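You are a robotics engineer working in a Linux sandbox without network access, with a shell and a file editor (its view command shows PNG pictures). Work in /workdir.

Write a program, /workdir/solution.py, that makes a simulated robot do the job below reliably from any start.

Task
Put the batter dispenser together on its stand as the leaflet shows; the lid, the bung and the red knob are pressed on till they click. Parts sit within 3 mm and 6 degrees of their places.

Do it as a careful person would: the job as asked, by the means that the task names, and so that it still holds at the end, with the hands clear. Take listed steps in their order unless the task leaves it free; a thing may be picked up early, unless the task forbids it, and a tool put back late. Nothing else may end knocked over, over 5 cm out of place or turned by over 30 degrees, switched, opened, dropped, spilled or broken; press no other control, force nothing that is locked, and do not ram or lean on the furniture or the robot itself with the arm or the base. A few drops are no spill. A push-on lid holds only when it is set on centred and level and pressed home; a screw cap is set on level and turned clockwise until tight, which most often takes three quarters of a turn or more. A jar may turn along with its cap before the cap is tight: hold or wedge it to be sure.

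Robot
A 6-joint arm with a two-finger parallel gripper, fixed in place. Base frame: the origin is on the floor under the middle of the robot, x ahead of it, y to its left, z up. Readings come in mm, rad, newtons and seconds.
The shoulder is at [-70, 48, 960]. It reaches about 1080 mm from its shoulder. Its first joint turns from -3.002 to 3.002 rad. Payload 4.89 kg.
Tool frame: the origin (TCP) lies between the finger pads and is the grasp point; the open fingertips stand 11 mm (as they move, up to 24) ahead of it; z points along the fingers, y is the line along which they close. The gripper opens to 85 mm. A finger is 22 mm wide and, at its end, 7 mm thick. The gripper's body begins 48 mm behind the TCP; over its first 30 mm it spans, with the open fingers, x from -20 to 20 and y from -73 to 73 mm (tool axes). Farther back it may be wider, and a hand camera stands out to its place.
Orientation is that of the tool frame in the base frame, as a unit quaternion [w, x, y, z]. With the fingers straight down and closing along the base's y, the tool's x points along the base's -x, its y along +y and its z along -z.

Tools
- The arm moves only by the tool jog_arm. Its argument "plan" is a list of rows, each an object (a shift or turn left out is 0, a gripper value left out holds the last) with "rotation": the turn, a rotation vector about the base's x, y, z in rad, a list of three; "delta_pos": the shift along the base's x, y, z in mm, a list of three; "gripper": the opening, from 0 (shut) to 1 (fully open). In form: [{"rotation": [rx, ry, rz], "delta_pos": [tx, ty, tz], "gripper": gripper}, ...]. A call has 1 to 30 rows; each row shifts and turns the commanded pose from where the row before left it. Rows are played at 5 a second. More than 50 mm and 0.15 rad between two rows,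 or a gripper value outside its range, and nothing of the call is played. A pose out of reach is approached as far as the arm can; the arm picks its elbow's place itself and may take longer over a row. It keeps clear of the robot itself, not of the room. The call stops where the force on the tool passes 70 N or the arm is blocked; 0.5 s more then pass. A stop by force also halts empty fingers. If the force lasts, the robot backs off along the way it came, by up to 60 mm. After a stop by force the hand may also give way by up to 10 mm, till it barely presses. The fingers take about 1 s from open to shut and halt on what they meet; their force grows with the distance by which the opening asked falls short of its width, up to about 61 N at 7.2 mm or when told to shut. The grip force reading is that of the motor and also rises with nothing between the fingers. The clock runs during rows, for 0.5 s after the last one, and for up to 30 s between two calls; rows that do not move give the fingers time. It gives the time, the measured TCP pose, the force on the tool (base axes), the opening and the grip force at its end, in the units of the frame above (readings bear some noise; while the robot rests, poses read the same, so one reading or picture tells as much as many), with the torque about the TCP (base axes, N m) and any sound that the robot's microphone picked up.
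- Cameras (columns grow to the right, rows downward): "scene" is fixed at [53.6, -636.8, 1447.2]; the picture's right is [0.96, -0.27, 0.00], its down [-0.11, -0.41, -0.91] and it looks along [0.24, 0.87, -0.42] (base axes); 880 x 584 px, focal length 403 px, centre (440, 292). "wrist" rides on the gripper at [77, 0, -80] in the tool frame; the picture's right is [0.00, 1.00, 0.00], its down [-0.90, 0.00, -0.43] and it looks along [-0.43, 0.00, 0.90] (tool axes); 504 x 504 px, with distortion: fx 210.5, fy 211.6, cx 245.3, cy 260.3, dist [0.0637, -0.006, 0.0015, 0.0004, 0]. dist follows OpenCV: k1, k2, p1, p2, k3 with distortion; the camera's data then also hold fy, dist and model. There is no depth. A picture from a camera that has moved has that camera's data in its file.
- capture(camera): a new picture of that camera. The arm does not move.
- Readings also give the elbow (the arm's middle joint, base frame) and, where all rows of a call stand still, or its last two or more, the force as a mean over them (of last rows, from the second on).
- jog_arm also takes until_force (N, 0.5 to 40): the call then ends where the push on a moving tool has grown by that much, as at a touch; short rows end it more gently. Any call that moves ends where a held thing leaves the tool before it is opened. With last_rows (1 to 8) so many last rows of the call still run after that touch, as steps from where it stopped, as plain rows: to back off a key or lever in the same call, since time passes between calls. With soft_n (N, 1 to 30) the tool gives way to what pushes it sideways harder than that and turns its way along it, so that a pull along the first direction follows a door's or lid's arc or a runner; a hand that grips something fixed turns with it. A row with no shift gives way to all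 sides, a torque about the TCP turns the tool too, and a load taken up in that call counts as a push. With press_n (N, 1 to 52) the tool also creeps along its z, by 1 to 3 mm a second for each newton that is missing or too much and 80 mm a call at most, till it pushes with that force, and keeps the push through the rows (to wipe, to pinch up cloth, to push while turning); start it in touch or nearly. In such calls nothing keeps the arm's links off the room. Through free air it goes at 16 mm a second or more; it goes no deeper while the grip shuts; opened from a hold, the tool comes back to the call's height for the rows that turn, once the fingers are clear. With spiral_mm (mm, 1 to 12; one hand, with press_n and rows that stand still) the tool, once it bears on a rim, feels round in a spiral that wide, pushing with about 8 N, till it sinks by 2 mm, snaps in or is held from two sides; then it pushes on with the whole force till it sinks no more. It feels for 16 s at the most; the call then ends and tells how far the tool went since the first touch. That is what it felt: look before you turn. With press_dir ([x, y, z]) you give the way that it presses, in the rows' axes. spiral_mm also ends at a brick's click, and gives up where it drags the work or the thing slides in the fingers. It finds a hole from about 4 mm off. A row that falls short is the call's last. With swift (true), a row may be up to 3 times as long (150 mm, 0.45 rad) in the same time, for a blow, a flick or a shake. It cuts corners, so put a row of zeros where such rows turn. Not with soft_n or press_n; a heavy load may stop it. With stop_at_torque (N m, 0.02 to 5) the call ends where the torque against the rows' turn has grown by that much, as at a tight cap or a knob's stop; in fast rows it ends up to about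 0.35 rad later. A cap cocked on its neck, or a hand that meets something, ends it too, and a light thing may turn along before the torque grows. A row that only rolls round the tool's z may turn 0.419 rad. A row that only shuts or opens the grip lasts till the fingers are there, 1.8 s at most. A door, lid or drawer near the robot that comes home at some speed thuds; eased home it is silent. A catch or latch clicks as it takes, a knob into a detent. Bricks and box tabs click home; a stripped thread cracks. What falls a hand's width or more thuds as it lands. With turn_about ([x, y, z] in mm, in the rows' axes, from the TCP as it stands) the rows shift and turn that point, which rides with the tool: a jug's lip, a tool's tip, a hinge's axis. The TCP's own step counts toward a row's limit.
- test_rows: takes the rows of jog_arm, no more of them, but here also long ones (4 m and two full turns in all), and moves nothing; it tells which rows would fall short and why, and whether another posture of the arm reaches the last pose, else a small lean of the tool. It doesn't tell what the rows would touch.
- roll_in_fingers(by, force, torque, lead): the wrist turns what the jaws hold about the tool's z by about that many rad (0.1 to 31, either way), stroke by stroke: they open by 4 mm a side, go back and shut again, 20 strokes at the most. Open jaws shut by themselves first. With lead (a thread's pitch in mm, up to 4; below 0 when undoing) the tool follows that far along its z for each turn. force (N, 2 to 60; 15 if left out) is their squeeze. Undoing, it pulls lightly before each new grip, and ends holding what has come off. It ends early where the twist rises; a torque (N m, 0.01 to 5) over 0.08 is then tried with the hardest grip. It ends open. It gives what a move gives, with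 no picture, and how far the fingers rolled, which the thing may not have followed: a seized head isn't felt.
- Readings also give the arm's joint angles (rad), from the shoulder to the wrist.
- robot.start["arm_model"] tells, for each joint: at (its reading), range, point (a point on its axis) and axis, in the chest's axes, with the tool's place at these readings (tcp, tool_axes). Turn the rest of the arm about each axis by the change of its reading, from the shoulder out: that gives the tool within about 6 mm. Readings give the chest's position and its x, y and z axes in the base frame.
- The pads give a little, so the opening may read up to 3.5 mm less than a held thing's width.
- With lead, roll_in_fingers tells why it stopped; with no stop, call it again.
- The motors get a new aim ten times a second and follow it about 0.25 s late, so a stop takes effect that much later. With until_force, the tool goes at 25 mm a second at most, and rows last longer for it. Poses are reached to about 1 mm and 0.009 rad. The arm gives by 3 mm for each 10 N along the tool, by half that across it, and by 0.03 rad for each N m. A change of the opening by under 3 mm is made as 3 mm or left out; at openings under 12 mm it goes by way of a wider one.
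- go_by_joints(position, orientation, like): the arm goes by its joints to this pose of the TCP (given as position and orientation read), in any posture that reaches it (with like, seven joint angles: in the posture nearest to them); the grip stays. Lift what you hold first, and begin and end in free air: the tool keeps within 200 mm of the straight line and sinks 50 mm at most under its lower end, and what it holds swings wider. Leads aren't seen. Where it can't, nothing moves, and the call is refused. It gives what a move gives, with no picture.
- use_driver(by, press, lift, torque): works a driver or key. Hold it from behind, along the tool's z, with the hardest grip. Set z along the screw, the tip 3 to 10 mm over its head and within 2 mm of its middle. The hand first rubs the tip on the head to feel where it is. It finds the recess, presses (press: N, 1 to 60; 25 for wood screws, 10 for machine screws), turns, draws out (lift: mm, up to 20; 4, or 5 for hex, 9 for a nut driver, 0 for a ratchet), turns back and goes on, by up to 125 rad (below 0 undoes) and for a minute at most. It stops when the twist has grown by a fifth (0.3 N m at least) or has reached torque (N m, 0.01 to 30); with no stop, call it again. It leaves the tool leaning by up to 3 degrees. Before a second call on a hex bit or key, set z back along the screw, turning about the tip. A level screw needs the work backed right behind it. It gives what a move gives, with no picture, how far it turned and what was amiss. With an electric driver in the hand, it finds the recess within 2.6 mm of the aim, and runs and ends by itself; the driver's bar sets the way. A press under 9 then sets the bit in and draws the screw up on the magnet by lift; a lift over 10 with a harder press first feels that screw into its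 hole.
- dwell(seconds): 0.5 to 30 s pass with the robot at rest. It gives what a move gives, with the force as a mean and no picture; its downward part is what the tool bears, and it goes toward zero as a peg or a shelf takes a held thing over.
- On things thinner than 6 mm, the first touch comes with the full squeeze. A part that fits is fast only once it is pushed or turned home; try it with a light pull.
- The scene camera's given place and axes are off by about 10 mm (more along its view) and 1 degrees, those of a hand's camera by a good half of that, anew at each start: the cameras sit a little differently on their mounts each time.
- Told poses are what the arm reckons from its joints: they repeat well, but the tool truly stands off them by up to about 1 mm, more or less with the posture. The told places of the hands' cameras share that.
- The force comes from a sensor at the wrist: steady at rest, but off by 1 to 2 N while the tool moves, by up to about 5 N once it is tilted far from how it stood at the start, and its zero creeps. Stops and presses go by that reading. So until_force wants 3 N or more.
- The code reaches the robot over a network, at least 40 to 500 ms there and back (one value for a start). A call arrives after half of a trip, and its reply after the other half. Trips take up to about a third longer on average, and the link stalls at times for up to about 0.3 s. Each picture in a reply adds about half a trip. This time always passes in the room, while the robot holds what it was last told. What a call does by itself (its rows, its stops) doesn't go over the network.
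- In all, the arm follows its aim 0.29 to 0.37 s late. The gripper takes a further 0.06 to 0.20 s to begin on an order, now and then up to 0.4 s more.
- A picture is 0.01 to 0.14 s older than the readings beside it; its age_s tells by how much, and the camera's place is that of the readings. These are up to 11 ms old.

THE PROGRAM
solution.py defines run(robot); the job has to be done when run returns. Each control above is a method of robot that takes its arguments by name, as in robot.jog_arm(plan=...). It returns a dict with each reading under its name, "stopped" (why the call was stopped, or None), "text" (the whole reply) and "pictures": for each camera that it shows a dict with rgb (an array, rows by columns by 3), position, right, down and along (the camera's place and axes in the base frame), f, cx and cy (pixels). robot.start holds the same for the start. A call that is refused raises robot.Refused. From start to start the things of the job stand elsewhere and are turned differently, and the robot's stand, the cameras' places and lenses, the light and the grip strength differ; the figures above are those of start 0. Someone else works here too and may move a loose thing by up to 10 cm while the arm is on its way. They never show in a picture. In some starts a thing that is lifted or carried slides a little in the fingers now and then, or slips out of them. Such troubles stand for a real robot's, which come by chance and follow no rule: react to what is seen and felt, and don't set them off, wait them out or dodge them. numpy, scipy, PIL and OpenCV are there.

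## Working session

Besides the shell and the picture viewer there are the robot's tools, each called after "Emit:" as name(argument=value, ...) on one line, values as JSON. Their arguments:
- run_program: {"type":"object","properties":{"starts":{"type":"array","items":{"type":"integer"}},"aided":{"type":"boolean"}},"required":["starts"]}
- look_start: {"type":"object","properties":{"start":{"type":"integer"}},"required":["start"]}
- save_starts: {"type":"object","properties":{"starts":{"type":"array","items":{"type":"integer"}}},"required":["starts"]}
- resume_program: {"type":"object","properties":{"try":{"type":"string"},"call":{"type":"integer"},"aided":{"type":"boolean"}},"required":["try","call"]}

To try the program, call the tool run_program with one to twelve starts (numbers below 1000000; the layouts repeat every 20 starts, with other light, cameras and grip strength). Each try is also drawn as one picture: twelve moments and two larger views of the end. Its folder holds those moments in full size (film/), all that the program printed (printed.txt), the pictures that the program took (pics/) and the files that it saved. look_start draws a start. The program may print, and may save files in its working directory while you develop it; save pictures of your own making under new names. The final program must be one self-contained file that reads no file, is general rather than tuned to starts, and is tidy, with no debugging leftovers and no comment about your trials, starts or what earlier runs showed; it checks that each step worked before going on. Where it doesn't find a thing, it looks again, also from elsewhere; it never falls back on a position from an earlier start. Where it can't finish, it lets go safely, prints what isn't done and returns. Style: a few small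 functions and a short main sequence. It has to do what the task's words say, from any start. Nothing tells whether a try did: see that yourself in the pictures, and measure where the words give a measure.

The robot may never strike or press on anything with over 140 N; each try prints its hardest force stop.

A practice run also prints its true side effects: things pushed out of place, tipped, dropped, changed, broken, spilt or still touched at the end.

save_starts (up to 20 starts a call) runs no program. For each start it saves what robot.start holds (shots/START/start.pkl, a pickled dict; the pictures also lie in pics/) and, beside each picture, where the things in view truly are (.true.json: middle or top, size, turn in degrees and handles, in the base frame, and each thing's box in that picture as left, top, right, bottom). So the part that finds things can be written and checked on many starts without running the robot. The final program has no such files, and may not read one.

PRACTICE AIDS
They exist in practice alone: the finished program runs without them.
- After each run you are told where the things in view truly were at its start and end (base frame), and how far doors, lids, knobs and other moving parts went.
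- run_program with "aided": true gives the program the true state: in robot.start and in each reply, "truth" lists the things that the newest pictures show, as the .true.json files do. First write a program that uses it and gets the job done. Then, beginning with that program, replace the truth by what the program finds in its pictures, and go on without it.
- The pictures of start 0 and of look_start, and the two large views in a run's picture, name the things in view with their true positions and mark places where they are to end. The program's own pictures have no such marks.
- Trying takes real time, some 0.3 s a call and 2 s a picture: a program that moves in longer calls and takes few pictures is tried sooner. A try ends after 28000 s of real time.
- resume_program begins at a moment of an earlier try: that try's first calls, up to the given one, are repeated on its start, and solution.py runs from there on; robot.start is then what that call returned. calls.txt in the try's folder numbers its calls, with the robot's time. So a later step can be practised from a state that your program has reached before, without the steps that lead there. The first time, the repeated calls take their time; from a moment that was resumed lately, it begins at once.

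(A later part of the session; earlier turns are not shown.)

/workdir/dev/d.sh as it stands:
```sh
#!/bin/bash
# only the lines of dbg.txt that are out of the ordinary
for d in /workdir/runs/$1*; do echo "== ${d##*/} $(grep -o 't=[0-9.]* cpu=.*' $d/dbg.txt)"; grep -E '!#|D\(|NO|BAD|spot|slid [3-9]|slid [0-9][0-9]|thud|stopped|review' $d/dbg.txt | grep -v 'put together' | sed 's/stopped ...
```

Emit:
run_program(starts=[244,245,246,247,249,250,253,255,257,260,261,262], aided=true)

```text
start 244: the program ran to its end; ended at 1082 s after 357 calls; force stops 0; side effects: none; picture: runs/034_start244/film.png
truly, at the start (base frame, mm): dispenser stand middle [573.0, 500.0, 815.0], turned -40.0 degrees; batter hopper middle [439.0, 659.0, 814.0], turned -44.0 degrees; valve rod middle [392.0, 530.0, 834.0], turned -44.0 degrees; valve spring middle [682.0, 436.0, 743.0], turned 45.0 degrees; lifting bar middle [516.0, 607.0, 750.0], turned -124.0 degrees; hopper lid middle [713.0, 282.0, 759.0], turned 148.0 degrees; filler bung middle [597.0, 235.0, 755.0], turned 112.0 degrees; red rod knob middle [683.0, 156.0, 756.0], turned 14.0 degrees; grey prep board middle [408.0, 619.0, 789.0], turned -44.0 degrees
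truly, at the end (base frame, mm): dispenser stand middle [573.0, 500.0, 815.0], turned -40.0 degrees; batter hopper middle [566.0, 491.0, 866.0], turned -115.0 degrees; lifting bar middle [566.0, 491.0, 964.0], turned 140.0 degrees; hopper lid middle [566.0, 491.0, 941.0], turned -40.0 degrees; filler bung middle [592.0, 469.0, 943.0], turned -108.0 degrees; red rod knob middle [567.0, 492.0, 985.0], turned -161.0 degrees; leaflet middle [773.0, 619.0, 868.0], turned -44.0 degrees; grey prep board middle [408.0, 619.0, 789.0], turned -43.0 degrees; grey prep board middle [714.0, 290.0, 749.0], turned -45.0 degrees
!#357 The dispenser is put together.

start 245: the program ran to its end; ended at 1063 s after 343 calls; force stops 0; side effects: none; picture: runs/034_start245/film.png
truly, at the start (base frame, mm): dispenser stand middle [568.0, 490.0, 815.0], turned -53.0 degrees; batter hopper middle [409.0, 639.0, 814.0], turned -42.0 degrees; valve rod middle [365.0, 509.0, 834.0], turned -42.0 degrees; valve spring middle [707.0, 364.0, 764.0], turned -167.0 degrees; lifting bar middle [294.0, 568.0, 750.0], turned 28.0 degrees; hopper lid middle [831.0, 257.0, 758.0], turned -163.0 degrees; filler bung middle [636.0, 211.0, 755.0], turned -143.0 degrees; red rod knob middle [577.0, 383.0, 750.0], turned 109.0 degrees; grey prep board middle [379.0, 599.0, 789.0], turned -42.0 degrees; grey prep board middle [723.0, 299.0, 749.0], turned -38.0 degrees
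truly, at the end (base frame, mm): dispenser stand middle [568.0, 490.0, 815.0], turned -53.0 degrees; batter hopper middle [558.0, 483.0, 866.0], turned -30.0 degrees; lifting bar middle [558.0, 483.0, 964.0], turned -53.0 degrees; hopper lid middle [558.0, 483.0, 941.0], turned -53.0 degrees; filler bung middle [579.0, 456.0, 943.0], turned -16.0 degrees; red rod knob middle [559.0, 484.0, 985.0], turned -159.0 degrees; leaflet middle [758.0, 655.0, 868.0], turned -40.0 degrees; grey prep board middle [379.0, 599.0, 789.0], turned -42.0 degrees; grey prep board middle [723.0, 299.0, 749.0], turned -38.0 degrees
!#343 The dispenser is put together.

start 246: the program ran to its end; ended at 1031 s after 396 calls; force stops 0; side effects: none; picture: runs/034_start246/film.png
truly, at the start (base frame, mm): dispenser stand middle [542.0, 515.0, 815.0], turned 140.0 degrees; batter hopper middle [392.0, 668.0, 814.0], turned -48.0 degrees; valve rod middle [335.0, 544.0, 834.0], turned -48.0 degrees; valve spring middle [598.0, 383.0, 764.0], turned 32.0 degrees; lifting bar middle [254.0, 587.0, 750.0], turned 93.0 degrees; hopper lid middle [680.0, 330.0, 759.0], turned 143.0 degrees; filler bung middle [593.0, 175.0, 747.0], turned -20.0 degrees; red rod knob middle [568.0, 258.0, 756.0], turned 67.0 degrees; grey prep board middle [358.0, 631.0, 789.0], turned -48.0 degrees
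truly, at the end (base frame, mm): dispenser stand middle [542.0, 515.0, 815.0], turned 140.0 degrees; batter hopper middle [550.0, 524.0, 866.0], turned -48.0 degrees; lifting bar middle [550.0, 524.0, 964.0], turned 140.0 degrees; hopper lid middle [550.0, 524.0, 941.0], turned 139.0 degrees; filler bung middle [525.0, 546.0, 943.0], turned 128.0 degrees; red rod knob middle [551.0, 525.0, 985.0], turned -107.0 degrees; leaflet middle [760.0, 752.0, 868.0], turned -41.0 degrees; grey prep board middle [358.0, 632.0, 789.0], turned -48.0 degrees; grey prep board middle [679.0, 325.0, 749.0], turned -45.0 degrees
!#396 The dispenser is put together.

start 247: the program ran to its end; ended at 874 s after 315 calls; force stops 0; side effects: none; picture: runs/034_start247/film.png
truly, at the start (base frame, mm): dispenser stand middle [591.0, 522.0, 815.0], turned -47.0 degrees; batter hopper middle [440.0, 704.0, 814.0], turned -51.0 degrees; valve rod middle [378.0, 582.0, 834.0], turned -51.0 degrees; valve spring middle [679.0, 223.0, 764.0], turned -121.0 degrees; lifting bar middle [247.0, 670.0, 750.0], turned -58.0 degrees; hopper lid middle [754.0, 425.0, 759.0], turned -90.0 degrees; filler bung middle [585.0, 351.0, 755.0], turned 99.0 degrees; red rod knob middle [853.0, 251.0, 749.0], turned -108.0 degrees; grey prep board middle [404.0, 669.0, 789.0], turned -51.0 degrees
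truly, at the end (base frame, mm): dispenser stand middle [591.0, 522.0, 815.0], turned -47.0 degrees; batter hopper middle [582.0, 514.0, 866.0], turned -152.0 degrees; lifting bar middle [582.0, 515.0, 964.0], turned 133.0 degrees; hopper lid middle [582.0, 514.0, 941.0], turned -47.0 degrees; filler bung middle [605.0, 489.0, 943.0], turned 82.0 degrees; red rod knob middle [582.0, 515.0, 985.0], turned -83.0 degrees; grey prep board middle [714.0, 361.0, 749.0], turned -45.0 degrees; grey prep board middle [404.0, 669.0, 789.0], turned -51.0 degrees; leaflet middle [754.0, 795.0, 868.0], turned -58.0 degrees
!#315 The dispenser is put together.

start 249: the program ran to its end; ended at 982 s after 342 calls; force stops 0; side effects: none; picture: runs/034_start249/film.png
truly, at the start (base frame, mm): dispenser stand middle [525.0, 527.0, 815.0], turned -46.0 degrees; batter hopper middle [392.0, 684.0, 814.0], turned -43.0 degrees; valve rod middle [347.0, 555.0, 834.0], turned -43.0 degrees; valve spring middle [705.0, 271.0, 764.0], turned 13.0 degrees; lifting bar middle [226.0, 612.0, 750.0], turned -1.0 degrees; hopper lid middle [657.0, 429.0, 759.0], turned -39.0 degrees; filler bung middle [645.0, 184.0, 755.0], turned 80.0 degrees; red rod knob middle [773.0, 230.0, 749.0], turned 177.0 degrees; grey prep board middle [362.0, 644.0, 789.0], turned -43.0 degrees; grey prep board middle [670.0, 326.0, 749.0], turned -38.0 degrees
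truly, at the end (base frame, mm): dispenser stand middle [525.0, 527.0, 815.0], turned -46.0 degrees; batter hopper middle [516.0, 520.0, 866.0], turned -25.0 degrees; lifting bar middle [517.0, 520.0, 964.0], turned 134.0 degrees; hopper lid middle [516.0, 520.0, 941.0], turned -46.0 degrees; filler bung middle [540.0, 495.0, 943.0], turned -145.0 degrees; red rod knob middle [517.0, 520.0, 985.0], turned 104.0 degrees; leaflet middle [721.0, 715.0, 868.0], turned -52.0 degrees; grey prep board middle [361.0, 644.0, 789.0], turned -43.0 degrees; grey prep board middle [670.0, 326.0, 749.0], turned -38.0 degrees
!#342 The dispenser is put together.

start 250: the program ran to its end; ended at 1604 s after 501 calls; force stops 0; side effects: none; picture: runs/034_start250/film.png
truly, at the start (base frame, mm): dispenser stand middle [429.0, 625.0, 815.0], turned -41.0 degrees; batter hopper middle [151.0, 748.0, 808.0], turned 168.0 degrees; valve rod middle [261.0, 679.0, 834.0], turned -43.0 degrees; valve spring middle [625.0, 561.0, 764.0], turned -60.0 degrees; lifting bar middle [264.0, 897.0, 750.0], turned -139.0 degrees; hopper lid middle [669.0, 373.0, 758.0], turned 104.0 degrees; filler bung middle [515.0, 380.0, 755.0], turned 171.0 degrees; red rod knob middle [513.0, 578.0, 749.0], turned 92.0 degrees; grey prep board middle [275.0, 768.0, 789.0], turned -43.0 degrees
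truly, at the end (base frame, mm): dispenser stand middle [429.0, 625.0, 815.0], turned -41.0 degrees; batter hopper middle [422.0, 616.0, 866.0], turned 22.0 degrees; lifting bar middle [422.0, 617.0, 964.0], turned -41.0 degrees; hopper lid middle [422.0, 616.0, 941.0], turned -41.0 degrees; filler bung middle [448.0, 594.0, 943.0], turned -126.0 degrees; red rod knob middle [422.0, 617.0, 985.0], turned 177.0 degrees; leaflet middle [644.0, 783.0, 868.0], turned -41.0 degrees; grey prep board middle [276.0, 767.0, 789.0], turned -43.0 degrees; grey prep board middle [573.0, 431.0, 749.0], turned -45.0 degrees
!#501 The dispenser is put together.

start 253: the program ran to its end; ended at 949 s after 314 calls; force stops 0; side effects: none; picture: runs/034_start253/film.png
truly, at the start (base frame, mm): dispenser stand middle [499.0, 621.0, 815.0], turned -46.0 degrees; batter hopper middle [348.0, 782.0, 814.0], turned -41.0 degrees; valve rod middle [307.0, 652.0, 834.0], turned -41.0 degrees; valve spring middle [538.0, 465.0, 764.0], turned -54.0 degrees; lifting bar middle [249.0, 683.0, 750.0], turned 14.0 degrees; hopper lid middle [725.0, 442.0, 759.0], turned -51.0 degrees; filler bung middle [579.0, 386.0, 755.0], turned -49.0 degrees; red rod knob middle [714.0, 277.0, 749.0], turned -178.0 degrees; grey prep board middle [319.0, 741.0, 789.0], turned -41.0 degrees
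truly, at the end (base frame, mm): dispenser stand middle [499.0, 621.0, 815.0], turned -46.0 degrees; batter hopper middle [490.0, 613.0, 866.0], turned -99.0 degrees; lifting bar middle [490.0, 613.0, 964.0], turned 134.0 degrees; hopper lid middle [490.0, 613.0, 941.0], turned -46.0 degrees; filler bung middle [513.0, 589.0, 943.0], turned 10.0 degrees; red rod knob middle [490.0, 613.0, 985.0], turned -44.0 degrees; leaflet middle [658.0, 827.0, 868.0], turned -41.0 degrees; grey prep board middle [319.0, 741.0, 789.0], turned -41.0 degrees; grey prep board middle [641.0, 441.0, 749.0], turned -43.0 degrees
!#314 The dispenser is put together.

start 255: the program ran to its end; ended at 889 s after 313 calls; force stops 0; side effects: none; picture: runs/034_start255/film.png
truly, at the start (base frame, mm): dispenser stand middle [506.0, 629.0, 815.0], turned -50.0 degrees; batter hopper middle [328.0, 797.0, 814.0], turned -33.0 degrees; valve rod middle [306.0, 663.0, 834.0], turned -33.0 degrees; valve spring middle [596.0, 318.0, 764.0], turned -32.0 degrees; lifting bar middle [196.0, 696.0, 750.0], turned 57.0 degrees; hopper lid middle [665.0, 493.0, 759.0], turned 126.0 degrees; filler bung middle [744.0, 391.0, 755.0], turned -177.0 degrees; red rod knob middle [479.0, 311.0, 749.0], turned 116.0 degrees; grey prep board middle [305.0, 753.0, 789.0], turned -33.0 degrees
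truly, at the end (base frame, mm): dispenser stand middle [506.0, 629.0, 815.0], turned -50.0 degrees; batter hopper middle [497.0, 622.0, 866.0], turned 105.0 degrees; lifting bar middle [497.0, 622.0, 964.0], turned 129.0 degrees; hopper lid middle [497.0, 622.0, 941.0], turned -50.0 degrees; filler bung middle [519.0, 596.0, 943.0], turned -3.0 degrees; red rod knob middle [496.0, 622.0, 985.0], turned -161.0 degrees; leaflet middle [707.0, 818.0, 868.0], turned -55.0 degrees; grey prep board middle [305.0, 753.0, 789.0], turned -33.0 degrees; grey prep board middle [644.0, 429.0, 749.0], turned -44.0 degrees
!#313 The dispenser is put together.

start 257: the program ran to its end; ended at 1120 s after 390 calls; force stops 0; side effects: none; picture: runs/034_start257/film.png
truly, at the start (base frame, mm): dispenser stand middle [405.0, 569.0, 815.0], turned -41.0 degrees; batter hopper middle [274.0, 754.0, 814.0], turned -46.0 degrees; valve rod middle [222.0, 628.0, 834.0], turned -46.0 degrees; valve spring middle [394.0, 380.0, 764.0], turned -45.0 degrees; lifting bar middle [101.0, 680.0, 750.0], turned -18.0 degrees; hopper lid middle [535.0, 473.0, 759.0], turned 50.0 degrees; filler bung middle [650.0, 320.0, 747.0], turned 41.0 degrees; red rod knob middle [373.0, 305.0, 749.0], turned 111.0 degrees; grey prep board middle [537.0, 396.0, 749.0], turned -45.0 degrees
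truly, at the end (base frame, mm): dispenser stand middle [405.0, 569.0, 815.0], turned -41.0 degrees; batter hopper middle [398.0, 561.0, 866.0], turned 66.0 degrees; lifting bar middle [398.0, 561.0, 964.0], turned 139.0 degrees; hopper lid middle [398.0, 561.0, 941.0], turned -41.0 degrees; filler bung middle [424.0, 539.0, 943.0], turned 16.0 degrees; red rod knob middle [398.0, 561.0, 985.0], turned 147.0 degrees; grey prep board middle [241.0, 716.0, 789.0], turned -46.0 degrees; grey prep board middle [537.0, 396.0, 749.0], turned -45.0 degrees; leaflet middle [613.0, 822.0, 868.0], turned -30.0 degrees
!#390 The dispenser is put together.

start 260: the program ran to its end; ended at 1025 s after 357 calls; force stops 0; side effects: none; picture: runs/034_start260/film.png
truly, at the start (base frame, mm): dispenser stand middle [633.0, 533.0, 815.0], turned -40.0 degrees; batter hopper middle [269.0, 617.0, 800.0], turned 134.0 degrees; valve rod middle [414.0, 556.0, 834.0], turned -46.0 degrees; valve spring middle [626.0, 321.0, 764.0], turned 150.0 degrees; lifting bar middle [377.0, 539.0, 750.0], turned -48.0 degrees; hopper lid middle [853.0, 331.0, 759.0], turned -180.0 degrees; filler bung middle [736.0, 489.0, 747.0], turned -132.0 degrees; red rod knob middle [709.0, 404.0, 756.0], turned -162.0 degrees; grey prep board middle [759.0, 343.0, 749.0], turned -51.0 degrees
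truly, at the end (base frame, mm): dispenser stand middle [633.0, 533.0, 815.0], turned -40.0 degrees; batter hopper middle [626.0, 524.0, 866.0], turned -14.0 degrees; lifting bar middle [626.0, 524.0, 964.0], turned 141.0 degrees; hopper lid middle [626.0, 524.0, 941.0], turned -39.0 degrees; filler bung middle [652.0, 503.0, 943.0], turned -162.0 degrees; red rod knob middle [626.0, 524.0, 985.0], turned -127.0 degrees; leaflet middle [822.0, 721.0, 868.0], turned -32.0 degrees; grey prep board middle [434.0, 644.0, 789.0], turned -46.0 degrees; grey prep board middle [759.0, 343.0, 749.0], turned -51.0 degrees
!#357 The dispenser is put together.

start 261: the program ran to its end; ended at 968 s after 327 calls; force stops 0; side effects: none; picture: runs/034_start261/film.png
truly, at the start (base frame, mm): dispenser stand middle [465.0, 618.0, 815.0], turned -38.0 degrees; batter hopper middle [262.0, 781.0, 814.0], turned -38.0 degrees; valve rod middle [230.0, 648.0, 834.0], turned -38.0 degrees; valve spring middle [534.0, 484.0, 764.0], turned 42.0 degrees; lifting bar middle [240.0, 579.0, 749.0], turned -118.0 degrees; hopper lid middle [683.0, 432.0, 759.0], turned 1.0 degrees; filler bung middle [457.0, 333.0, 747.0], turned 16.0 degrees; red rod knob middle [593.0, 339.0, 756.0], turned 74.0 degrees; grey prep board middle [236.0, 738.0, 789.0], turned -38.0 degrees
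truly, at the end (base frame, mm): dispenser stand middle [465.0, 618.0, 815.0], turned -38.0 degrees; batter hopper middle [458.0, 609.0, 866.0], turned -102.0 degrees; lifting bar middle [458.0, 609.0, 964.0], turned 142.0 degrees; hopper lid middle [458.0, 609.0, 941.0], turned -38.0 degrees; filler bung middle [485.0, 588.0, 943.0], turned 108.0 degrees; red rod knob middle [459.0, 610.0, 985.0], turned -159.0 degrees; leaflet middle [600.0, 854.0, 868.0], turned -42.0 degrees; grey prep board middle [586.0, 437.0, 749.0], turned -49.0 degrees; grey prep board middle [236.0, 738.0, 789.0], turned -38.0 degrees
!#327 The dispenser is put together.

start 262: the program ran to its end; ended at 1192 s after 370 calls; force stops 0; side effects: none; picture: runs/034_start262/film.png
truly, at the start (base frame, mm): dispenser stand middle [447.0, 551.0, 815.0], turned -45.0 degrees; batter hopper middle [245.0, 710.0, 814.0], turned -30.0 degrees; valve rod middle [230.0, 574.0, 834.0], turned -30.0 degrees; valve spring middle [534.0, 185.0, 743.0], turned 152.0 degrees; lifting bar middle [148.0, 592.0, 750.0], turned 27.0 degrees; hopper lid middle [647.0, 380.0, 759.0], turned 116.0 degrees; filler bung middle [497.0, 387.0, 755.0], turned -89.0 degrees; red rod knob middle [522.0, 500.0, 749.0], turned 133.0 degrees; grey prep board middle [224.0, 664.0, 789.0], turned -30.0 degrees
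truly, at the end (base frame, mm): dispenser stand middle [447.0, 551.0, 815.0], turned -45.0 degrees; batter hopper middle [438.0, 544.0, 866.0], turned -59.0 degrees; lifting bar middle [439.0, 544.0, 964.0], turned -45.0 degrees; hopper lid middle [438.0, 544.0, 941.0], turned -44.0 degrees; filler bung middle [463.0, 520.0, 943.0], turned -93.0 degrees; red rod knob middle [439.0, 544.0, 985.0], turned -36.0 degrees; leaflet middle [686.0, 726.0, 868.0], turned -35.0 degrees; grey prep board middle [224.0, 664.0, 789.0], turned -30.0 degrees; grey prep board middle [573.0, 358.0, 749.0], turned -46.0 degrees
!#370 The dispenser is put together.
```

```bash
cd /workdir && ls dev dev/src && cat dev/build.sh && dev/d.sh 034 260 | head -150
```

```text
dev:
ba.py
base0.py
base1.py
build.sh
d.sh
data.py
debug_tail.py
drops.py
drops2.py
edit.py
force_push.py
main.py
mounts.pkl
par.sh
show.py
src
src_027
src_029
src_032
src_033
tools.py
vis0.py

dev/src:
1_shapes.py
2_vision.py
3_search.py
4_arm.py
5_job.py
#!/bin/bash
cd /workdir; cat dev/src/*.py > dev/main.py
if [ "$1" = clean ]; then cp dev/main.py solution.py; else cat dev/main.py dev/debug_tail.py > solution.py; fi
if [ "$1" = drop ]; then echo "_DROP = dict($2)" >> solution.py; cat dev/drops.py >> solution.py; fi
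if [ "$1" = drop2 ]; then echo "_DROP = dict($2)" >> solution.py; cat dev/drops2.py >> solution.py; fi
python -c "import solution" && wc -l solution.py
== 034_start244 t=1082.2 cpu=206 
spring#91: loc(t90/90 e1.8 m73) P(90 L45 w16+14) D(0 L45) loc(t0/180 e2.1 m77) P(0 L0 w16+14) low(-0.0) ok 
bar#245: loc(t1/0 e1.4 m78) P(0 L24 w30+14) h43(slid 1.0 e5.6) D(1 L24) h44(slid 0.9 e5.7) loc(t0/0 e2.2 m78) P(0 L0 w20+14) h53(slid 0.8 e2.3) h54(slid 0.5 e2.0) low(0.7) ok 
== 034_start245 t=1062.4 cpu=236 
knob#252: loc(t116/114 e1.2 m64) P(116 L16 w28+14) D(78 L22) loc(t78/78 e0.6 m68) P(78 L41 w28+14) D(0 L37) loc(t0/0 e0.9 m75) P(0 L0 w28+14) <snap> low(0.6) ok 
== 034_start246 t=1031.2 cpu=217 
spring#89: loc(t0/0 e1.4 m76) P(0 L0 w16+14) <#110 LEFT> 
  !#110 the arm stopped on its way (LEFT) review loc(t90/90 e2.4 m68 @[-131,42,16]) P(90 L43 w16+14) D(0 L49) loc(t0/0 e0.5 m78) P(0 L0 w16+14) low(0.5) ok 
bung#231: loc(t110/111 e0.4 m73) P(110 L30 w27+14) D(54 L26) loc(t53/53 e0.4 m64) P(53 L24 w16+14) D(0 L29) loc(t0/0 e0.2 m72) P(0 L0 w16+14) <snap> low(-0.7) ok 
== 034_start247 t=874.3 cpu=190 
knob#247: loc(t77/78 e0.4 m68) P(77 L36 w28+14) D(0 L41) loc(t0/0 e0.8 m73) P(0 L0 w28+14) <snap> low(0.2) ok 
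== 034_start249 t=982.4 cpu=212 
knob#254: loc(t139/138 e1.2 m67) P(139 L0 w28+14) D(78 L61) loc(t77/78 e0.5 m68) P(77 L36 w28+14) D(0 L41) loc(t0/0 e0.8 m74) P(0 L0 w28+14) <snap> low(0.5) ok 
== 034_start250 t=1603.5 cpu=308 
lid#132: loc(t8/8 e1.5 m70) P(8 L2 w27+14) <#153 LEFT> 
  !#153 the lid slipped out review loc(t6/6 e1.4 m71 @[371,-36,20]) P(6 L8 w27+14) h63(slid 0.5 e1.9) h59 <snap> low(-0.1) ok 
bar#249: loc(t0/0 e1.7 m76) P(19 L37 w27+14) h74(slid 2.1 e0.7) D(3 L30) h74(slid 1.8 e1.4) loc(t0/0 e0.9 m82) P(0 L0 w20+14) h54 h50(slid 1.1 e1.6) low(0.7) ok 
knob#322: loc(t179/180 e0.7 m67) P(179 L41 w28+14) D(99 L41) loc(t101/99 e0.6 m68) P(101 L36 w28+14) D(15 L50) <#370 LEFT> 
  !#370 the arm stopped on its way (LEFT) review loc(t78/78 e1.1 m71 @[258,4,21]) P(78 L24 w28+14) D(0 L54) <#400 stopped in row 13: the held thing left the tool; t> 
  !#400 the arm stopped on its way (LEFT) review loc(t180/180 e0.4 m77 @[298,-1,21]) P(180 L41 w28+14) D(99 L40) loc(t100/99 e0.8 m72) P(100 L36 w28+14) D(15 L49) loc(t0/0 e1.4 m70) P(0 L0 w28+14) <snap> low(0.3) ok 
== 034_start253 t=949.1 cpu=208 
knob#244: loc(t102/99 e0.8 m66) P(102 L45 w28+14) D(15 L42) loc(t0/0 e0.9 m80) P(0 L0 w28+14) <snap> low(-0.1) ok 
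== 034_start255 t=888.5 cpu=202 
knob#248: loc(t100/99 e0.8 m66) P(100 L41 w28+14) D(15 L44) loc(t0/0 e1.2 m69) P(0 L0 w28+14) <snap> low(-0.5) ok 
== 034_start257 t=1120.3 cpu=205 
bung#173: loc(t110/111 e0.7 m72) P(110 L0 w27+14) D(54 L56) loc(t53/53 e0.6 m65) P(53 L24 w16+14) D(1 L29) loc(t0/0 e0.7 m71) P(0 L0 w16+14) <snap> low(-0.5) ok 
knob#299: loc(t180/180 e0.5 m75) P(180 L41 w28+14) D(99 L40) loc(t100/99 e0.8 m69) P(100 L41 w28+14) D(15 L44) loc(t0/0 e1.2 m78) P(0 L0 w28+14) <snap> low(0.2) ok 
== 034_start260 t=1024.9 cpu=215 
spot(stand m31) 
bung#165: loc(t110/111 e1.5 m70) P(110 L8 w27+14) D(109 L8) loc(t112/111 e1.4 m65) P(112 L30 w27+14) D(54 L28) loc(t53/53 e1.4 m63) P(53 L24 w16+14) D(0 L29) loc(t0/0 e1.2 m67) P(0 L0 w16+14) <snap> low(-1.1) ok 
== 034_start261 t=968.3 cpu=193 
bung#167: loc(t111/111 e0.9 m70) P(111 L30 w27+14) D(54 L27) loc(t53/53 e1.8 m64) P(53 L24 w16+14) D(0 L29) loc(t0/0 e1.7 m72) P(0 L0 w16+14) <snap> low(-0.3) ok 
== 034_start262 t=1191.3 cpu=214 
spring#90: loc(t90/90 e1.1 m77) P(90 L45 w16+14) D(0 L45) loc(t0/180 e0.5 m76) P(0 L0 w16+14) low(-0.3) ok 
knob#271: loc(t137/137 e0.3 m64) P(137 L26 w28+14) D(99 L64) loc(t99/99 e0.9 m67) P(99 L41 w28+14) D(15 L43) loc(t0/0 e0.7 m76) P(0 L0 w28+14) <snap> low(0.1) ok 
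```

```bash
cd /workdir && cp -r dev/src dev/src_034 && dev/build.sh clean && grep -n -i -E "truth|open\(|imwrite|np\.save|pickle|start [0-9]|debug|TODO" solution.py; sed -n 1,420p solution.py
```

```text
1360 solution.py
"""Puts the batter dispenser together on its stand. Units: mm, degrees, newtons.

Every thing has a shape model. The models are fitted to the edges in the hand camera's pictures,
and the same models tell which grasps, views and ways are clear. Poses are 4 x 4 matrices, and a
"scene" is a dict from shape to pose.
"""
from dataclasses import dataclass
from functools import lru_cache
from itertools import cycle, product, takewhile

import cv2
import numpy as np
from numpy.linalg import inv, norm
from scipy.optimize import minimize
from scipy.spatial.transform import Rotation

X, Y, Z = np.eye(3)
BENCH = 735.0                   # height of the bench top
BASE = np.array([60.0, 0, 0])   # a point on the arm's first axis


class Trouble(Exception):
    """A step did not work, and may be tried again."""


class Hopeless(Exception):
    """The job cannot be finished."""


# ---------------------------------------------------------------- poses

def unit(v):
    return v / (norm(v, axis=-1, keepdims=True) + 1e-12)


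def pose(origin=(0, 0, 0), axes=np.eye(3)):
    T = np.eye(4)
    T[:3, 3], T[:3, :3] = origin, axes
    return T


def turn(vector):
    return pose(axes=Rotation.from_rotvec(vector, degrees=True).as_matrix())


def turn_between(A, B):
    return Rotation.from_matrix(B[:3, :3] @ A[:3, :3].T).as_rotvec(degrees=True)


def apply(T, points):
    return points @ T[:3, :3].T + T[:3, 3]


def heading(degrees):
    return turn(Z * degrees)[:3, 0]


def bearing(v):
    return np.degrees(np.arctan2(v[1], v[0]))


def tilt(T):
    """How far a part's axis is from upright."""
    return np.degrees(np.arccos(np.clip(T[2, 2], -1, 1)))


def lean(tool):
    """How far the fingers are from pointing straight down."""
    return 180 - tilt(tool)


# ---------------------------------------------------------------- shapes

class Piece:
    """A profile of (radius, height) corners, swept round a point or round a rectangle."""

    def __init__(self, *profile, at=(0, 0), half=(0, 0)):
        self.profile, self.at, self.half = (np.array(v, float) for v in (profile, at, half))
        self.low, self.high = np.array([0, self.profile[:, 1].min() - 10]), self.profile.max(0) + 10
        inside = np.zeros(np.ceil((self.high - self.low)[::-1] * 4 + 1).astype(int), np.uint8)
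        cv2.fillPoly(inside, [np.rint((self.profile - self.low) * 4).astype(np.int32)], 1)
        outer, inner = (cv2.distanceTransform(m, cv2.DIST_L2, 0) for m in (1 - inside, inside))
        self.table = (outer - inner + inside) / 4

    def distance(self, points):
        across = np.maximum(np.abs(points[..., :2] - self.at) - self.half, 0)
        r, z = np.hypot(across[..., 0], across[..., 1]), points[..., 2]
        rc, zc = np.minimum(r, self.high[0]), np.clip(z, self.low[1], self.high[1])
        near = self.table[((zc - self.low[1]) * 4 + 0.5).astype(int), (rc * 4 + 0.5).astype(int)]
        return near + np.hypot(r - rc, z - zc)

    def ring(self, r, z, step):
        """Points round the piece at one place of the profile, and their outward directions."""
        rows = []
        for k, corner in enumerate(self.half * [(1, 1), (-1, 1), (-1, -1), (1, -1)]):
            out = heading(90 * k + 90)
            rows += [[*corner, 0, *heading(90 * (k + t))] for t in spaced(r * np.pi / 2, step)]
            if side := 2 * self.half[k % 2]:
                rows += [[*(np.r_[corner, 0] + np.cross(Z, out) * side * t), *out] for t in spaced(side, step)]
        core, out = np.hsplit(np.array(rows), 2)
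        return core + out * r + [*self.at, z], out


def spaced(length, step):
    count = max(1, round(length / step))
    return (np.arange(count) + 0.5) / count


def disc(r, z0, z1, **place):
    return Piece((0, z0), (r, z0), (r, z1), (0, z1), **place)


def tube(inner, r, z0, z1, **place):
    return Piece((inner, z0), (r, z0), (r, z1), (inner, z1), **place)


def block(x0, x1, y0, y1, z0, z1):
    return disc(1, z0, z1, at=((x0 + x1) / 2, (y0 + y1) / 2), half=(abs(x1 - x0) / 2 - 1, abs(y1 - y0) / 2 - 1))


class Shape:
    """Pieces joined to one rigid thing, with points on its skin, its creases and its round walls."""

    def __init__(self, name, pieces, step, colour=None, tilts=(0,), yaws=(0,), rolls=()):
        self.name, self.pieces, self.colour = name, pieces, colour
        self.postures = [turn(Z * yaw) @ turn(lying) for lying in [*np.outer(tilts, Y), *np.outer(rolls, X)]
                         for yaw in (yaws if lying.sum() % 180 or len(pieces) > 1 else (0,))]
        skin, creases, walls = [], [], [np.zeros((0, 5))]
        for piece in pieces:
            corners = piece.profile
            for before, a, b in zip(np.roll(corners, 1, 0), corners, np.roll(corners, -1, 0)):
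                u, v = unit(a - before), unit(b - a)
                along = a + np.outer(spaced(norm(b - a), step), b - a)
                if a[0] or b[0]:
                    skin += [piece.ring(r, z, 2 * step)[0] for r, z in [a, *along[1::2]]]
                if a[0] and u[0] * v[1] > u[1] * v[0]:
                    points, out = piece.ring(*a, step)
                    creases.append(np.c_[points, np.cross(Z, out), out * u[1] - Z * u[0], out * v[1] - Z * v[0]])
                if v[1] > 0.2 and not piece.half.any():
                    walls.append([[*piece.at, r, z, v[0] / v[1]] for r, z in along])
        self.skin, self.creases, self.walls = np.vstack(skin), np.vstack(creases), np.vstack(walls)
        self.middle, self.half = (self.skin.max(0) + self.skin.min(0)) / 2, np.ptp(self.skin, axis=0) / 2
        self.coloured = self.skin[::1 + len(self.skin) // 150]

    def distance(self, points):
        return np.min([piece.distance(points) for piece in self.pieces], 0)

    def edges(self, eye):
        """Points and directions of the edges that face an eye, all in the shape's own frame."""
        points, along, n1, n2 = np.hsplit(self.creases, 4)
        front1, front2 = (((eye - points) * n).sum(1) > 0 for n in (n1, n2))
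        keep = (front1 != front2) | (front1 & ((n1 * n2).sum(1) < 0.65))
        points, along = [points[keep]], [along[keep]]
        x, y, r, z, slope = self.walls.T
        cosine = (r + slope * (eye[2] - z)) / (np.hypot(eye[0] - x, eye[1] - y) + 1e-9)
        for side in (1, -1):
            a = np.arctan2(eye[1] - y, eye[0] - x) + side * np.arccos(np.clip(cosine, -1, 1))
            points.append(np.c_[x + r * np.cos(a), y + r * np.sin(a), z][abs(cosine) < 0.98])
            along.append(np.c_[slope * np.cos(a), slope * np.sin(a), np.ones_like(a)][abs(cosine) < 0.98])
        return np.vstack(points), unit(np.vstack(along))

    def hides(self, points, eye, margin):
        """Which points the shape hides from an eye, all in the shape's own frame."""
        way, hidden = unit(eye - points), np.zeros(len(points), bool)
        ends = (self.middle - points + np.array([[[-1]], [[1]]]) * (self.half + 8)) / (way + 1e-9)
        t, end = np.maximum(ends.min(0).max(1), 1), np.minimum(ends.max(0).min(1), norm(eye - points, axis=1) - 10)
        while (going := np.flatnonzero((t < end) & ~hidden)).size:
            ahead = t[going, None] + np.arange(16) * np.maximum(1, 0.05 * t[going, None])
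            room = self.distance(points[going, None] + way[going, None] * ahead[..., None])
            hidden[going] = ((room < 0.025 * ahead + margin) & (ahead < end[going, None])).any(1)
            t[going] = ahead[:, -1] + np.maximum(room[:, -1], 1)
        return hidden

    def centre(self, T):
        return apply(T, self.middle)

    def resting(self, posture, spot):
        """The pose in a given posture, with the middle over a spot and the lowest point at its height."""
        lowest = apply(posture, self.skin)[:, 2].min()
        return pose(spot - [*self.centre(posture)[:2], lowest], posture[:3, :3])


def distance(points, scene, limit):
    """How far each point is from the things of a scene; exact up to the limit."""
    nearest = np.full(points.shape[:-1], float(limit))
    for shape, T in scene.items():
        local = (points - T[:3, 3]) @ T[:3, :3]
        near = (np.abs(local - shape.middle) < shape.half + limit).all(-1)
        if near.any():
            nearest[near] = np.minimum(nearest[near], shape.distance(local[near]))
    return nearest


def without(scene, *shapes):
    return {shape: T for shape, T in scene.items() if shape not in shapes}


# Each thing: its pieces, the spacing of its points, its colour, and the postures in which it may be found.
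FINE, COARSE, FACING = range(0, 360, 8), range(0, 360, 20), range(-100, 10, 6)
SLAB = disc(14, 0, 8, half=(86, 116))
STAND = Shape('stand', [disc(24.5, 0, 15, half=(50.5, 63.5)), tube(53.5, 61, 150, 160, at=(0, -12)),
                        disc(36, 14, 15.5, at=(0, -12)), disc(8, 15, 148, at=(0, 66)),
                        block(-11.5, 11.5, 47, 77, 148, 160)], 5, 'teal', yaws=FINE)
RACK = Shape('rack', [SLAB, tube(53.3, 61.2, 99.5, 108, at=(-5, 50)), tube(6.7, 13, 8, 34, at=(50, -75)),
                      *[disc(3, 8, 100, at=(-5, 50) + 56.5 * heading(a)[:2]) for a in (90, 210, 330)]],
             6, 'grey', yaws=FACING)
BOARD = Shape('board', [SLAB, disc(3.6, 8, 28, at=(-55, -80))], 6, 'grey', yaws=FACING)
LEAFLET = Shape('leaflet', [block(-298, 0, -212, 212, 0, 2)], 10, 'grey', (120,), range(0, 100, 5))
HOPPER = Shape('hopper', [Piece((6, 0), (8, 0), (8, 23), (52, 84), (52, 94), (57, 94), (57, 97), (52, 97),
                                (52, 129.5), (50.4, 129.5), (50.4, 85), (6, 24))], 4, 'grey', (0, 62, 99, 180), COARSE)
ROD = Shape('rod', [Piece((0, 0), (4.5, 0), (6.6, 3), (6.6, 29.5), (12.5, 30), (12.5, 33), (4, 38), (4, 81), (9, 81),
                          (9, 85), (4, 85), (4, 179), (2.5, 182), (0, 182))],
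            2.5, 'red', (0, 12, 24, 36, 50, 65, 80, 93), FINE)
VALVE = Z * 32   # the rod is red only here
ROD.coloured = ROD.skin[abs(ROD.skin[:, 2] - VALVE[2]) < 3]
SPRING = Shape('spring', [tube(6.5, 8, 0, 43)], 1.5, 'wire', (0, 90), range(0, 180, 10))
COIL = np.array([heading(137.5 * k) * 7 + Z * (1 + 41 * t) for k, t in enumerate(spaced(90, 1))])
LID = Shape('lid', [Piece((8, 7), (47, 7), (47, 0), (50, 0), (50, 7), (54.8, 7), (54.8, 10.5), (13.5, 10.5),
                          (13.5, 33), (4.3, 33), (4.3, 14)), tube(10, 13.4, 10, 13.4, at=(34, 0))],
            2.5, 'teal', (0, 151, 180), COARSE)
BUNG = Shape('bung', [Piece((0, 0), (8.4, 0), (9.7, 7), (13.5, 7), (13.5, 10), (8, 10), (8, 24), (0, 24))],
             1.5, 'white', (0, 54, 111, 180), COARSE)
BAR = Shape('bar', [disc(10, 0, 14, half=(32, 0)), tube(5.5, 5.6, 0, 14)],
            2, 'dark', (0, 14), range(0, 360, 10), (30, 90))
KNOB = Shape('knob', [Piece((4.3, 0), (8.8, 0), (12.5, 6.3), (14.1, 12.6), (12.8, 20.7), (7, 26.8), (0, 26.8),
                            (0, 13), (4.3, 13))], 1.5, 'red', (0, 60, 78, 99, 118, 137, 180), COARSE)


@lru_cache(maxsize=None)
def hand(gap):
    """The gripper at an opening, in the tool's frame."""
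    y, tip = gap / 2, fingertip(gap)
    pieces = [disc(37.5, -242, -95), block(-20, 20, -64 - y / 4.5, 64 + y / 4.5, -92, -58),
              disc(20, -95, -48, half=(0, 10))]
    for s in (1, -1):
        pieces += [block(-11, 11, s * y, s * (y + 7), tip - 37.5, tip),
                   block(-7.5, 7.5, s * (y + 7), s * (y + 13), tip - 32, tip - 6),
                   block(-14, 14, s * (y + 7), s * (y + 21), tip - 42, tip - 32),
                   block(-20, 20, s * (y + 5), s * (y + 31), -58, tip - 42)]
    return Shape('hand', pieces, 2.5)


def fingertip(gap):
    """How far the fingertips stand ahead of the TCP."""
    return np.sqrt(57.15 ** 2 - (gap / 2 - 5.2) ** 2) - 32.85


# ---------------------------------------------------------------- seeing

def blur(image, sigma):
    return cv2.GaussianBlur(image, (0, 0), sigma)


def ramp(value, zero, one):
    return np.clip((value - zero) / (one - zero), 0, 1).astype(np.float32)


def sample(image, pixels):
    return cv2.remap(image, pixels.astype(np.float32), None, cv2.INTER_LINEAR)


def excess(image):
    """By how much small patches stand above their surroundings."""
    brush = cv2.getStructuringElement(cv2.MORPH_ELLIPSE, (41, 41))
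    return image - cv2.morphologyEx(blur(image, 1), cv2.MORPH_OPEN, brush)


def colour_maps(image):
    """How well each pixel fits each colour. The dark grey fingers serve as the white balance."""
    lower = image[2 * len(image) // 3:].reshape(-1, 3)
    fingers = lower[lower.sum(1) <= np.percentile(lower.sum(1), 40)].mean(0) + 8
    image = np.clip(image * (fingers.mean() / fingers) ** 0.7, 0, 255).astype(np.float32)
    r, g, b = np.log(blur(image, 0.8) + 8).transpose(2, 0, 1)
    bright = ramp(excess(b), 0.08, 0.25) * ramp(g, 4.95, 5.2)
    creamy = ramp(excess(r - b), 0.03, 0.08) * ramp(g, 4.5, 4.8)
    fine = blur(np.abs(image - cv2.medianBlur(np.rint(image).astype(np.uint8), 7)).mean(2), 0.7)
    wood, teal, red = ramp(r - b, 0.22, 0.36), ramp(g - r, 0.18, 0.4), ramp(r - 2 * g + b, 0.15, 0.45)
    grey = (1 - wood) * (1 - teal)
    return {'wood': wood * (1 - red), 'red': red, 'teal': teal, 'grey': grey, 'dark': grey * ramp(r, 4.7, 4.4),
            'white': grey * np.maximum(bright, creamy),
            'fine': ramp(cv2.morphologyEx(fine, cv2.MORPH_CLOSE, np.ones((5, 5))) - np.median(fine), 2, 7)}


class View:
    """A picture of the hand camera, with the pose and the opening of the hand."""

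    def __init__(self, picture, tool, gap, mount):
        axes = Rotation.from_matrix(np.c_[picture['right'], picture['down'], picture['along']]).as_matrix()
        self.lens, self.tool, self.hand = picture, tool, {hand(round(gap)): tool}
        self.told = pose(picture['position'], axes)
        self.camera, self.fields = self.told @ mount, {}
        self.image = blur(picture['rgb'].astype(np.float32), 0.6)
        self.image *= 150 / np.percentile(self.image[:280].mean(2), 80)
        self.colours = colour_maps(self.image)

    def project(self, points):
        q = (points - self.camera[:3, 3]) @ self.camera[:3, :3]
        x, y = (np.clip(q[..., i] / np.maximum(q[..., 2], 1), -1.6, 1.6) for i in (0, 1))
        lens, r2 = self.lens, x * x + y * y
        k1, k2, p1, p2 = lens['dist'][:4]
        k = 1 + r2 * (k1 + k2 * r2) + 2 * p1 * y + 2 * p2 * x
        return np.stack([(x * k + p2 * r2) * lens['f'] + lens['cx'], (y * k + p1 * r2) * lens['fy'] + lens['cy']], -1)

    def framed(self, pixels):
        return ((pixels > 4) & (pixels < np.array(self.image.shape[1::-1]) - 5)).all(-1)

    def sees(self, points, scene, margin=-0.5):
        """Which points lie in the picture with nothing in front of them."""
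        seen, eye = self.framed(self.project(points)), self.camera[:3, 3]
        for shape, T in [*scene.items(), *self.hand.items()]:
            seen[seen] = ~shape.hides(apply(inv(T), points[seen]), apply(inv(T), eye), margin)
        return seen

    def outline(self, shape, T, scene):
        """The visible edge points of a shape, their pixels and their normals in the picture."""
        points, along = shape.edges(apply(inv(T), self.camera[:3, 3]))
        points, along = apply(T, points), along @ T[:3, :3].T
        seen = self.sees(points, {**scene, shape: T})
        pixels = self.project(points[seen])
        normals = unit(self.project(points[seen] + 0.1 * along[seen]) - pixels)[:, ::-1] * [1, -1]
        return points[seen], pixels, normals

    def mark_wire(self, scene):
        """Notes where the picture shows fine detail that is not the edge of a known thing."""
        if 'wire' not in self.colours:
            free, scene = np.ones(self.image.shape[:2], np.float32), without(scene, SPRING)
            for shape, T in scene.items():
                for pixel in self.outline(shape, T, scene)[1]:
                    cv2.circle(free, np.rint(pixel).astype(int), 3, 0, -1)
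            self.colours['wire'] = blur(self.colours['fine'] * free, 1.5) / (blur(free, 1.5) + 0.1)

    def field(self, sigma):
        """Edge directions as doubled-angle vectors, blurred so that a nearby guess still scores."""
        if sigma not in self.fields:
            dy, dx = np.gradient(self.image, axis=(0, 1))
            double = np.dstack([(dx * dx - dy * dy).mean(2), (2 * dx * dy).mean(2)])
            self.fields[sigma] = blur(double / (norm(double, axis=2, keepdims=True) + 25), sigma) * sigma
        return self.fields[sigma]

    def edges_near(self, pixels, normals, window):
        """For each pixel: how far along its normal the likeliest edge lies, and how clear it is."""
        steps = np.arange(-window - 1, window + 1.1, 0.25)
        line = pixels[:, None] + normals[:, None] * steps[:, None]
        profile = sum(sample(self.image, line + k * normals[:, None, ::-1] * [1, -1]) for k in (-1, 0, 1)) / 3
        change = (profile[:, 4:] - profile[:, :-4]).reshape(len(pixels), len(steps) - 4, -1)
        slope = cv2.GaussianBlur(np.sqrt((change ** 2).mean(2)), (5, 1), 1)
        peak = (slope[:, 1:-1] >= slope[:, 2:]) & (slope[:, 1:-1] > slope[:, :-2])
        clear, steps = peak * ramp(slope[:, 1:-1], 2, 9), steps[3:-3]
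        best = (clear * np.exp(-(steps / window) ** 2)).argmax(1)
        return steps[best], clear[np.arange(len(best)), best]


def nudged(T, pivot, x):
    """A pose shifted by x[:3] and turned by x[3:] in the frame of a pivot."""
    return pivot @ pose(x[:3]) @ turn(x[3:]) @ inv(pivot) @ T


def wire_cover(T, views, scene):
    """A function that tells how well copies of the spring's points, near a pose, cover a patch of wire."""
    patches = []
    for view in views:
        view.mark_wire(scene)
        wire, size = view.colours['wire'], 14 * view.lens['f'] / norm(SPRING.centre(T) - view.camera[:3, 3])
        patches.append((view, wire - blur(wire, size), view.sees(apply(T, COIL), without(scene, SPRING))))
    count = sum(seen.sum() for *_, seen in patches) + 0.3 * len(COIL)
    return lambda copies: sum(sample(patch, view.project(copies)) @ seen for view, patch, seen in patches) * 1.6 / count


def fit_spring(T, views, scene, slack):
    """From afar the spring has no clear edges: it is moved about until it best covers a patch of wire."""
    cover, pivot = wire_cover(T, views, scene), pose(SPRING.centre(T))
    best = minimize(lambda x: 0.004 * x @ x - cover(apply(nudged(T, pivot, x * slack), COIL)[None])[0], np.zeros(6),
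                    method='Nelder-Mead', options={'initial_simplex': np.eye(7, 6) / 2, 'xatol': 0.03, 'fatol': 0.001})
    return nudged(T, pivot, best.x * slack), -best.fun


def fit_edges(shape, T, views, scene, slack, windows, axes=np.eye(3)):
    """Draws a pose onto the edges in the views. Gives the pose and the share of its edges that were met.

    slack tells how far the pose is expected to be off along and about the axes. With twelve values
    the last six are for the camera's mount, and the views' cameras are corrected too.
    """
    slack, scene = np.array(slack, float), without(scene, shape)
    x, start, pivot, met = np.zeros(len(slack)), T, pose(shape.centre(T), axes), np.zeros(0)
    cameras, probes = [view.camera for view in views], [nudged(np.eye(4), np.eye(4), e / 100) for e in np.eye(6)]
    for window in windows:
        rows = []
        for view in views:
            points, pixels, normals = view.outline(shape, T, scene)
            if len(points):
                moves = [pivot @ p @ inv(pivot) for p in probes]
                moves += [view.camera @ inv(p) @ inv(view.camera) for p in probes]
                slopes = [((view.project(apply(m, points)) - pixels) * normals).sum(1) * 100 for m in moves[:len(x)]]
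                rows.append(np.c_[np.transpose(slopes), np.transpose(view.edges_near(pixels, normals, window))])
        if not rows:
            return T, 0.0
        slopes, off, clear = np.vstack(rows)[:, :-2], *np.vstack(rows)[:, -2:].T
        step = np.zeros_like(x)
        for _ in range(4):
            weighted = slopes.T * clear / (1 + ((off - slopes @ step) / (0.35 * window)) ** 2)
            step = np.linalg.solve(weighted @ slopes + np.diag(slack ** -2), weighted @ off - x / slack ** 2)
        x, met = x + step, clear * np.exp(-(off - slopes @ step) ** 2)
        T = nudged(start, pivot, x[:6])
        if len(x) > 6:
            for view, camera in zip(views, cameras):
                view.camera = nudged(camera, camera, x[6:])
    return T, met.sum() / (len(met) + 10)


def fit(shape, T, views, scene, slack, windows=(4, 2.5, 1.5, 1.2)):
    """Fits a thing to some views. Gives its pose and a merit from 0 to 1."""
    return fit_spring(T, views, scene, slack) if shape is SPRING else fit_edges(shape, T, views, scene, slack, windows)


def scan(shape, T, views, offsets, step):
    """The best of a pose's shifted copies by how its edges line up, with a score."""
    score, count = np.zeros(len(offsets)), 20
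    for view in views:
        points, _, normals = view.outline(shape, T, {})
        if len(points):
```

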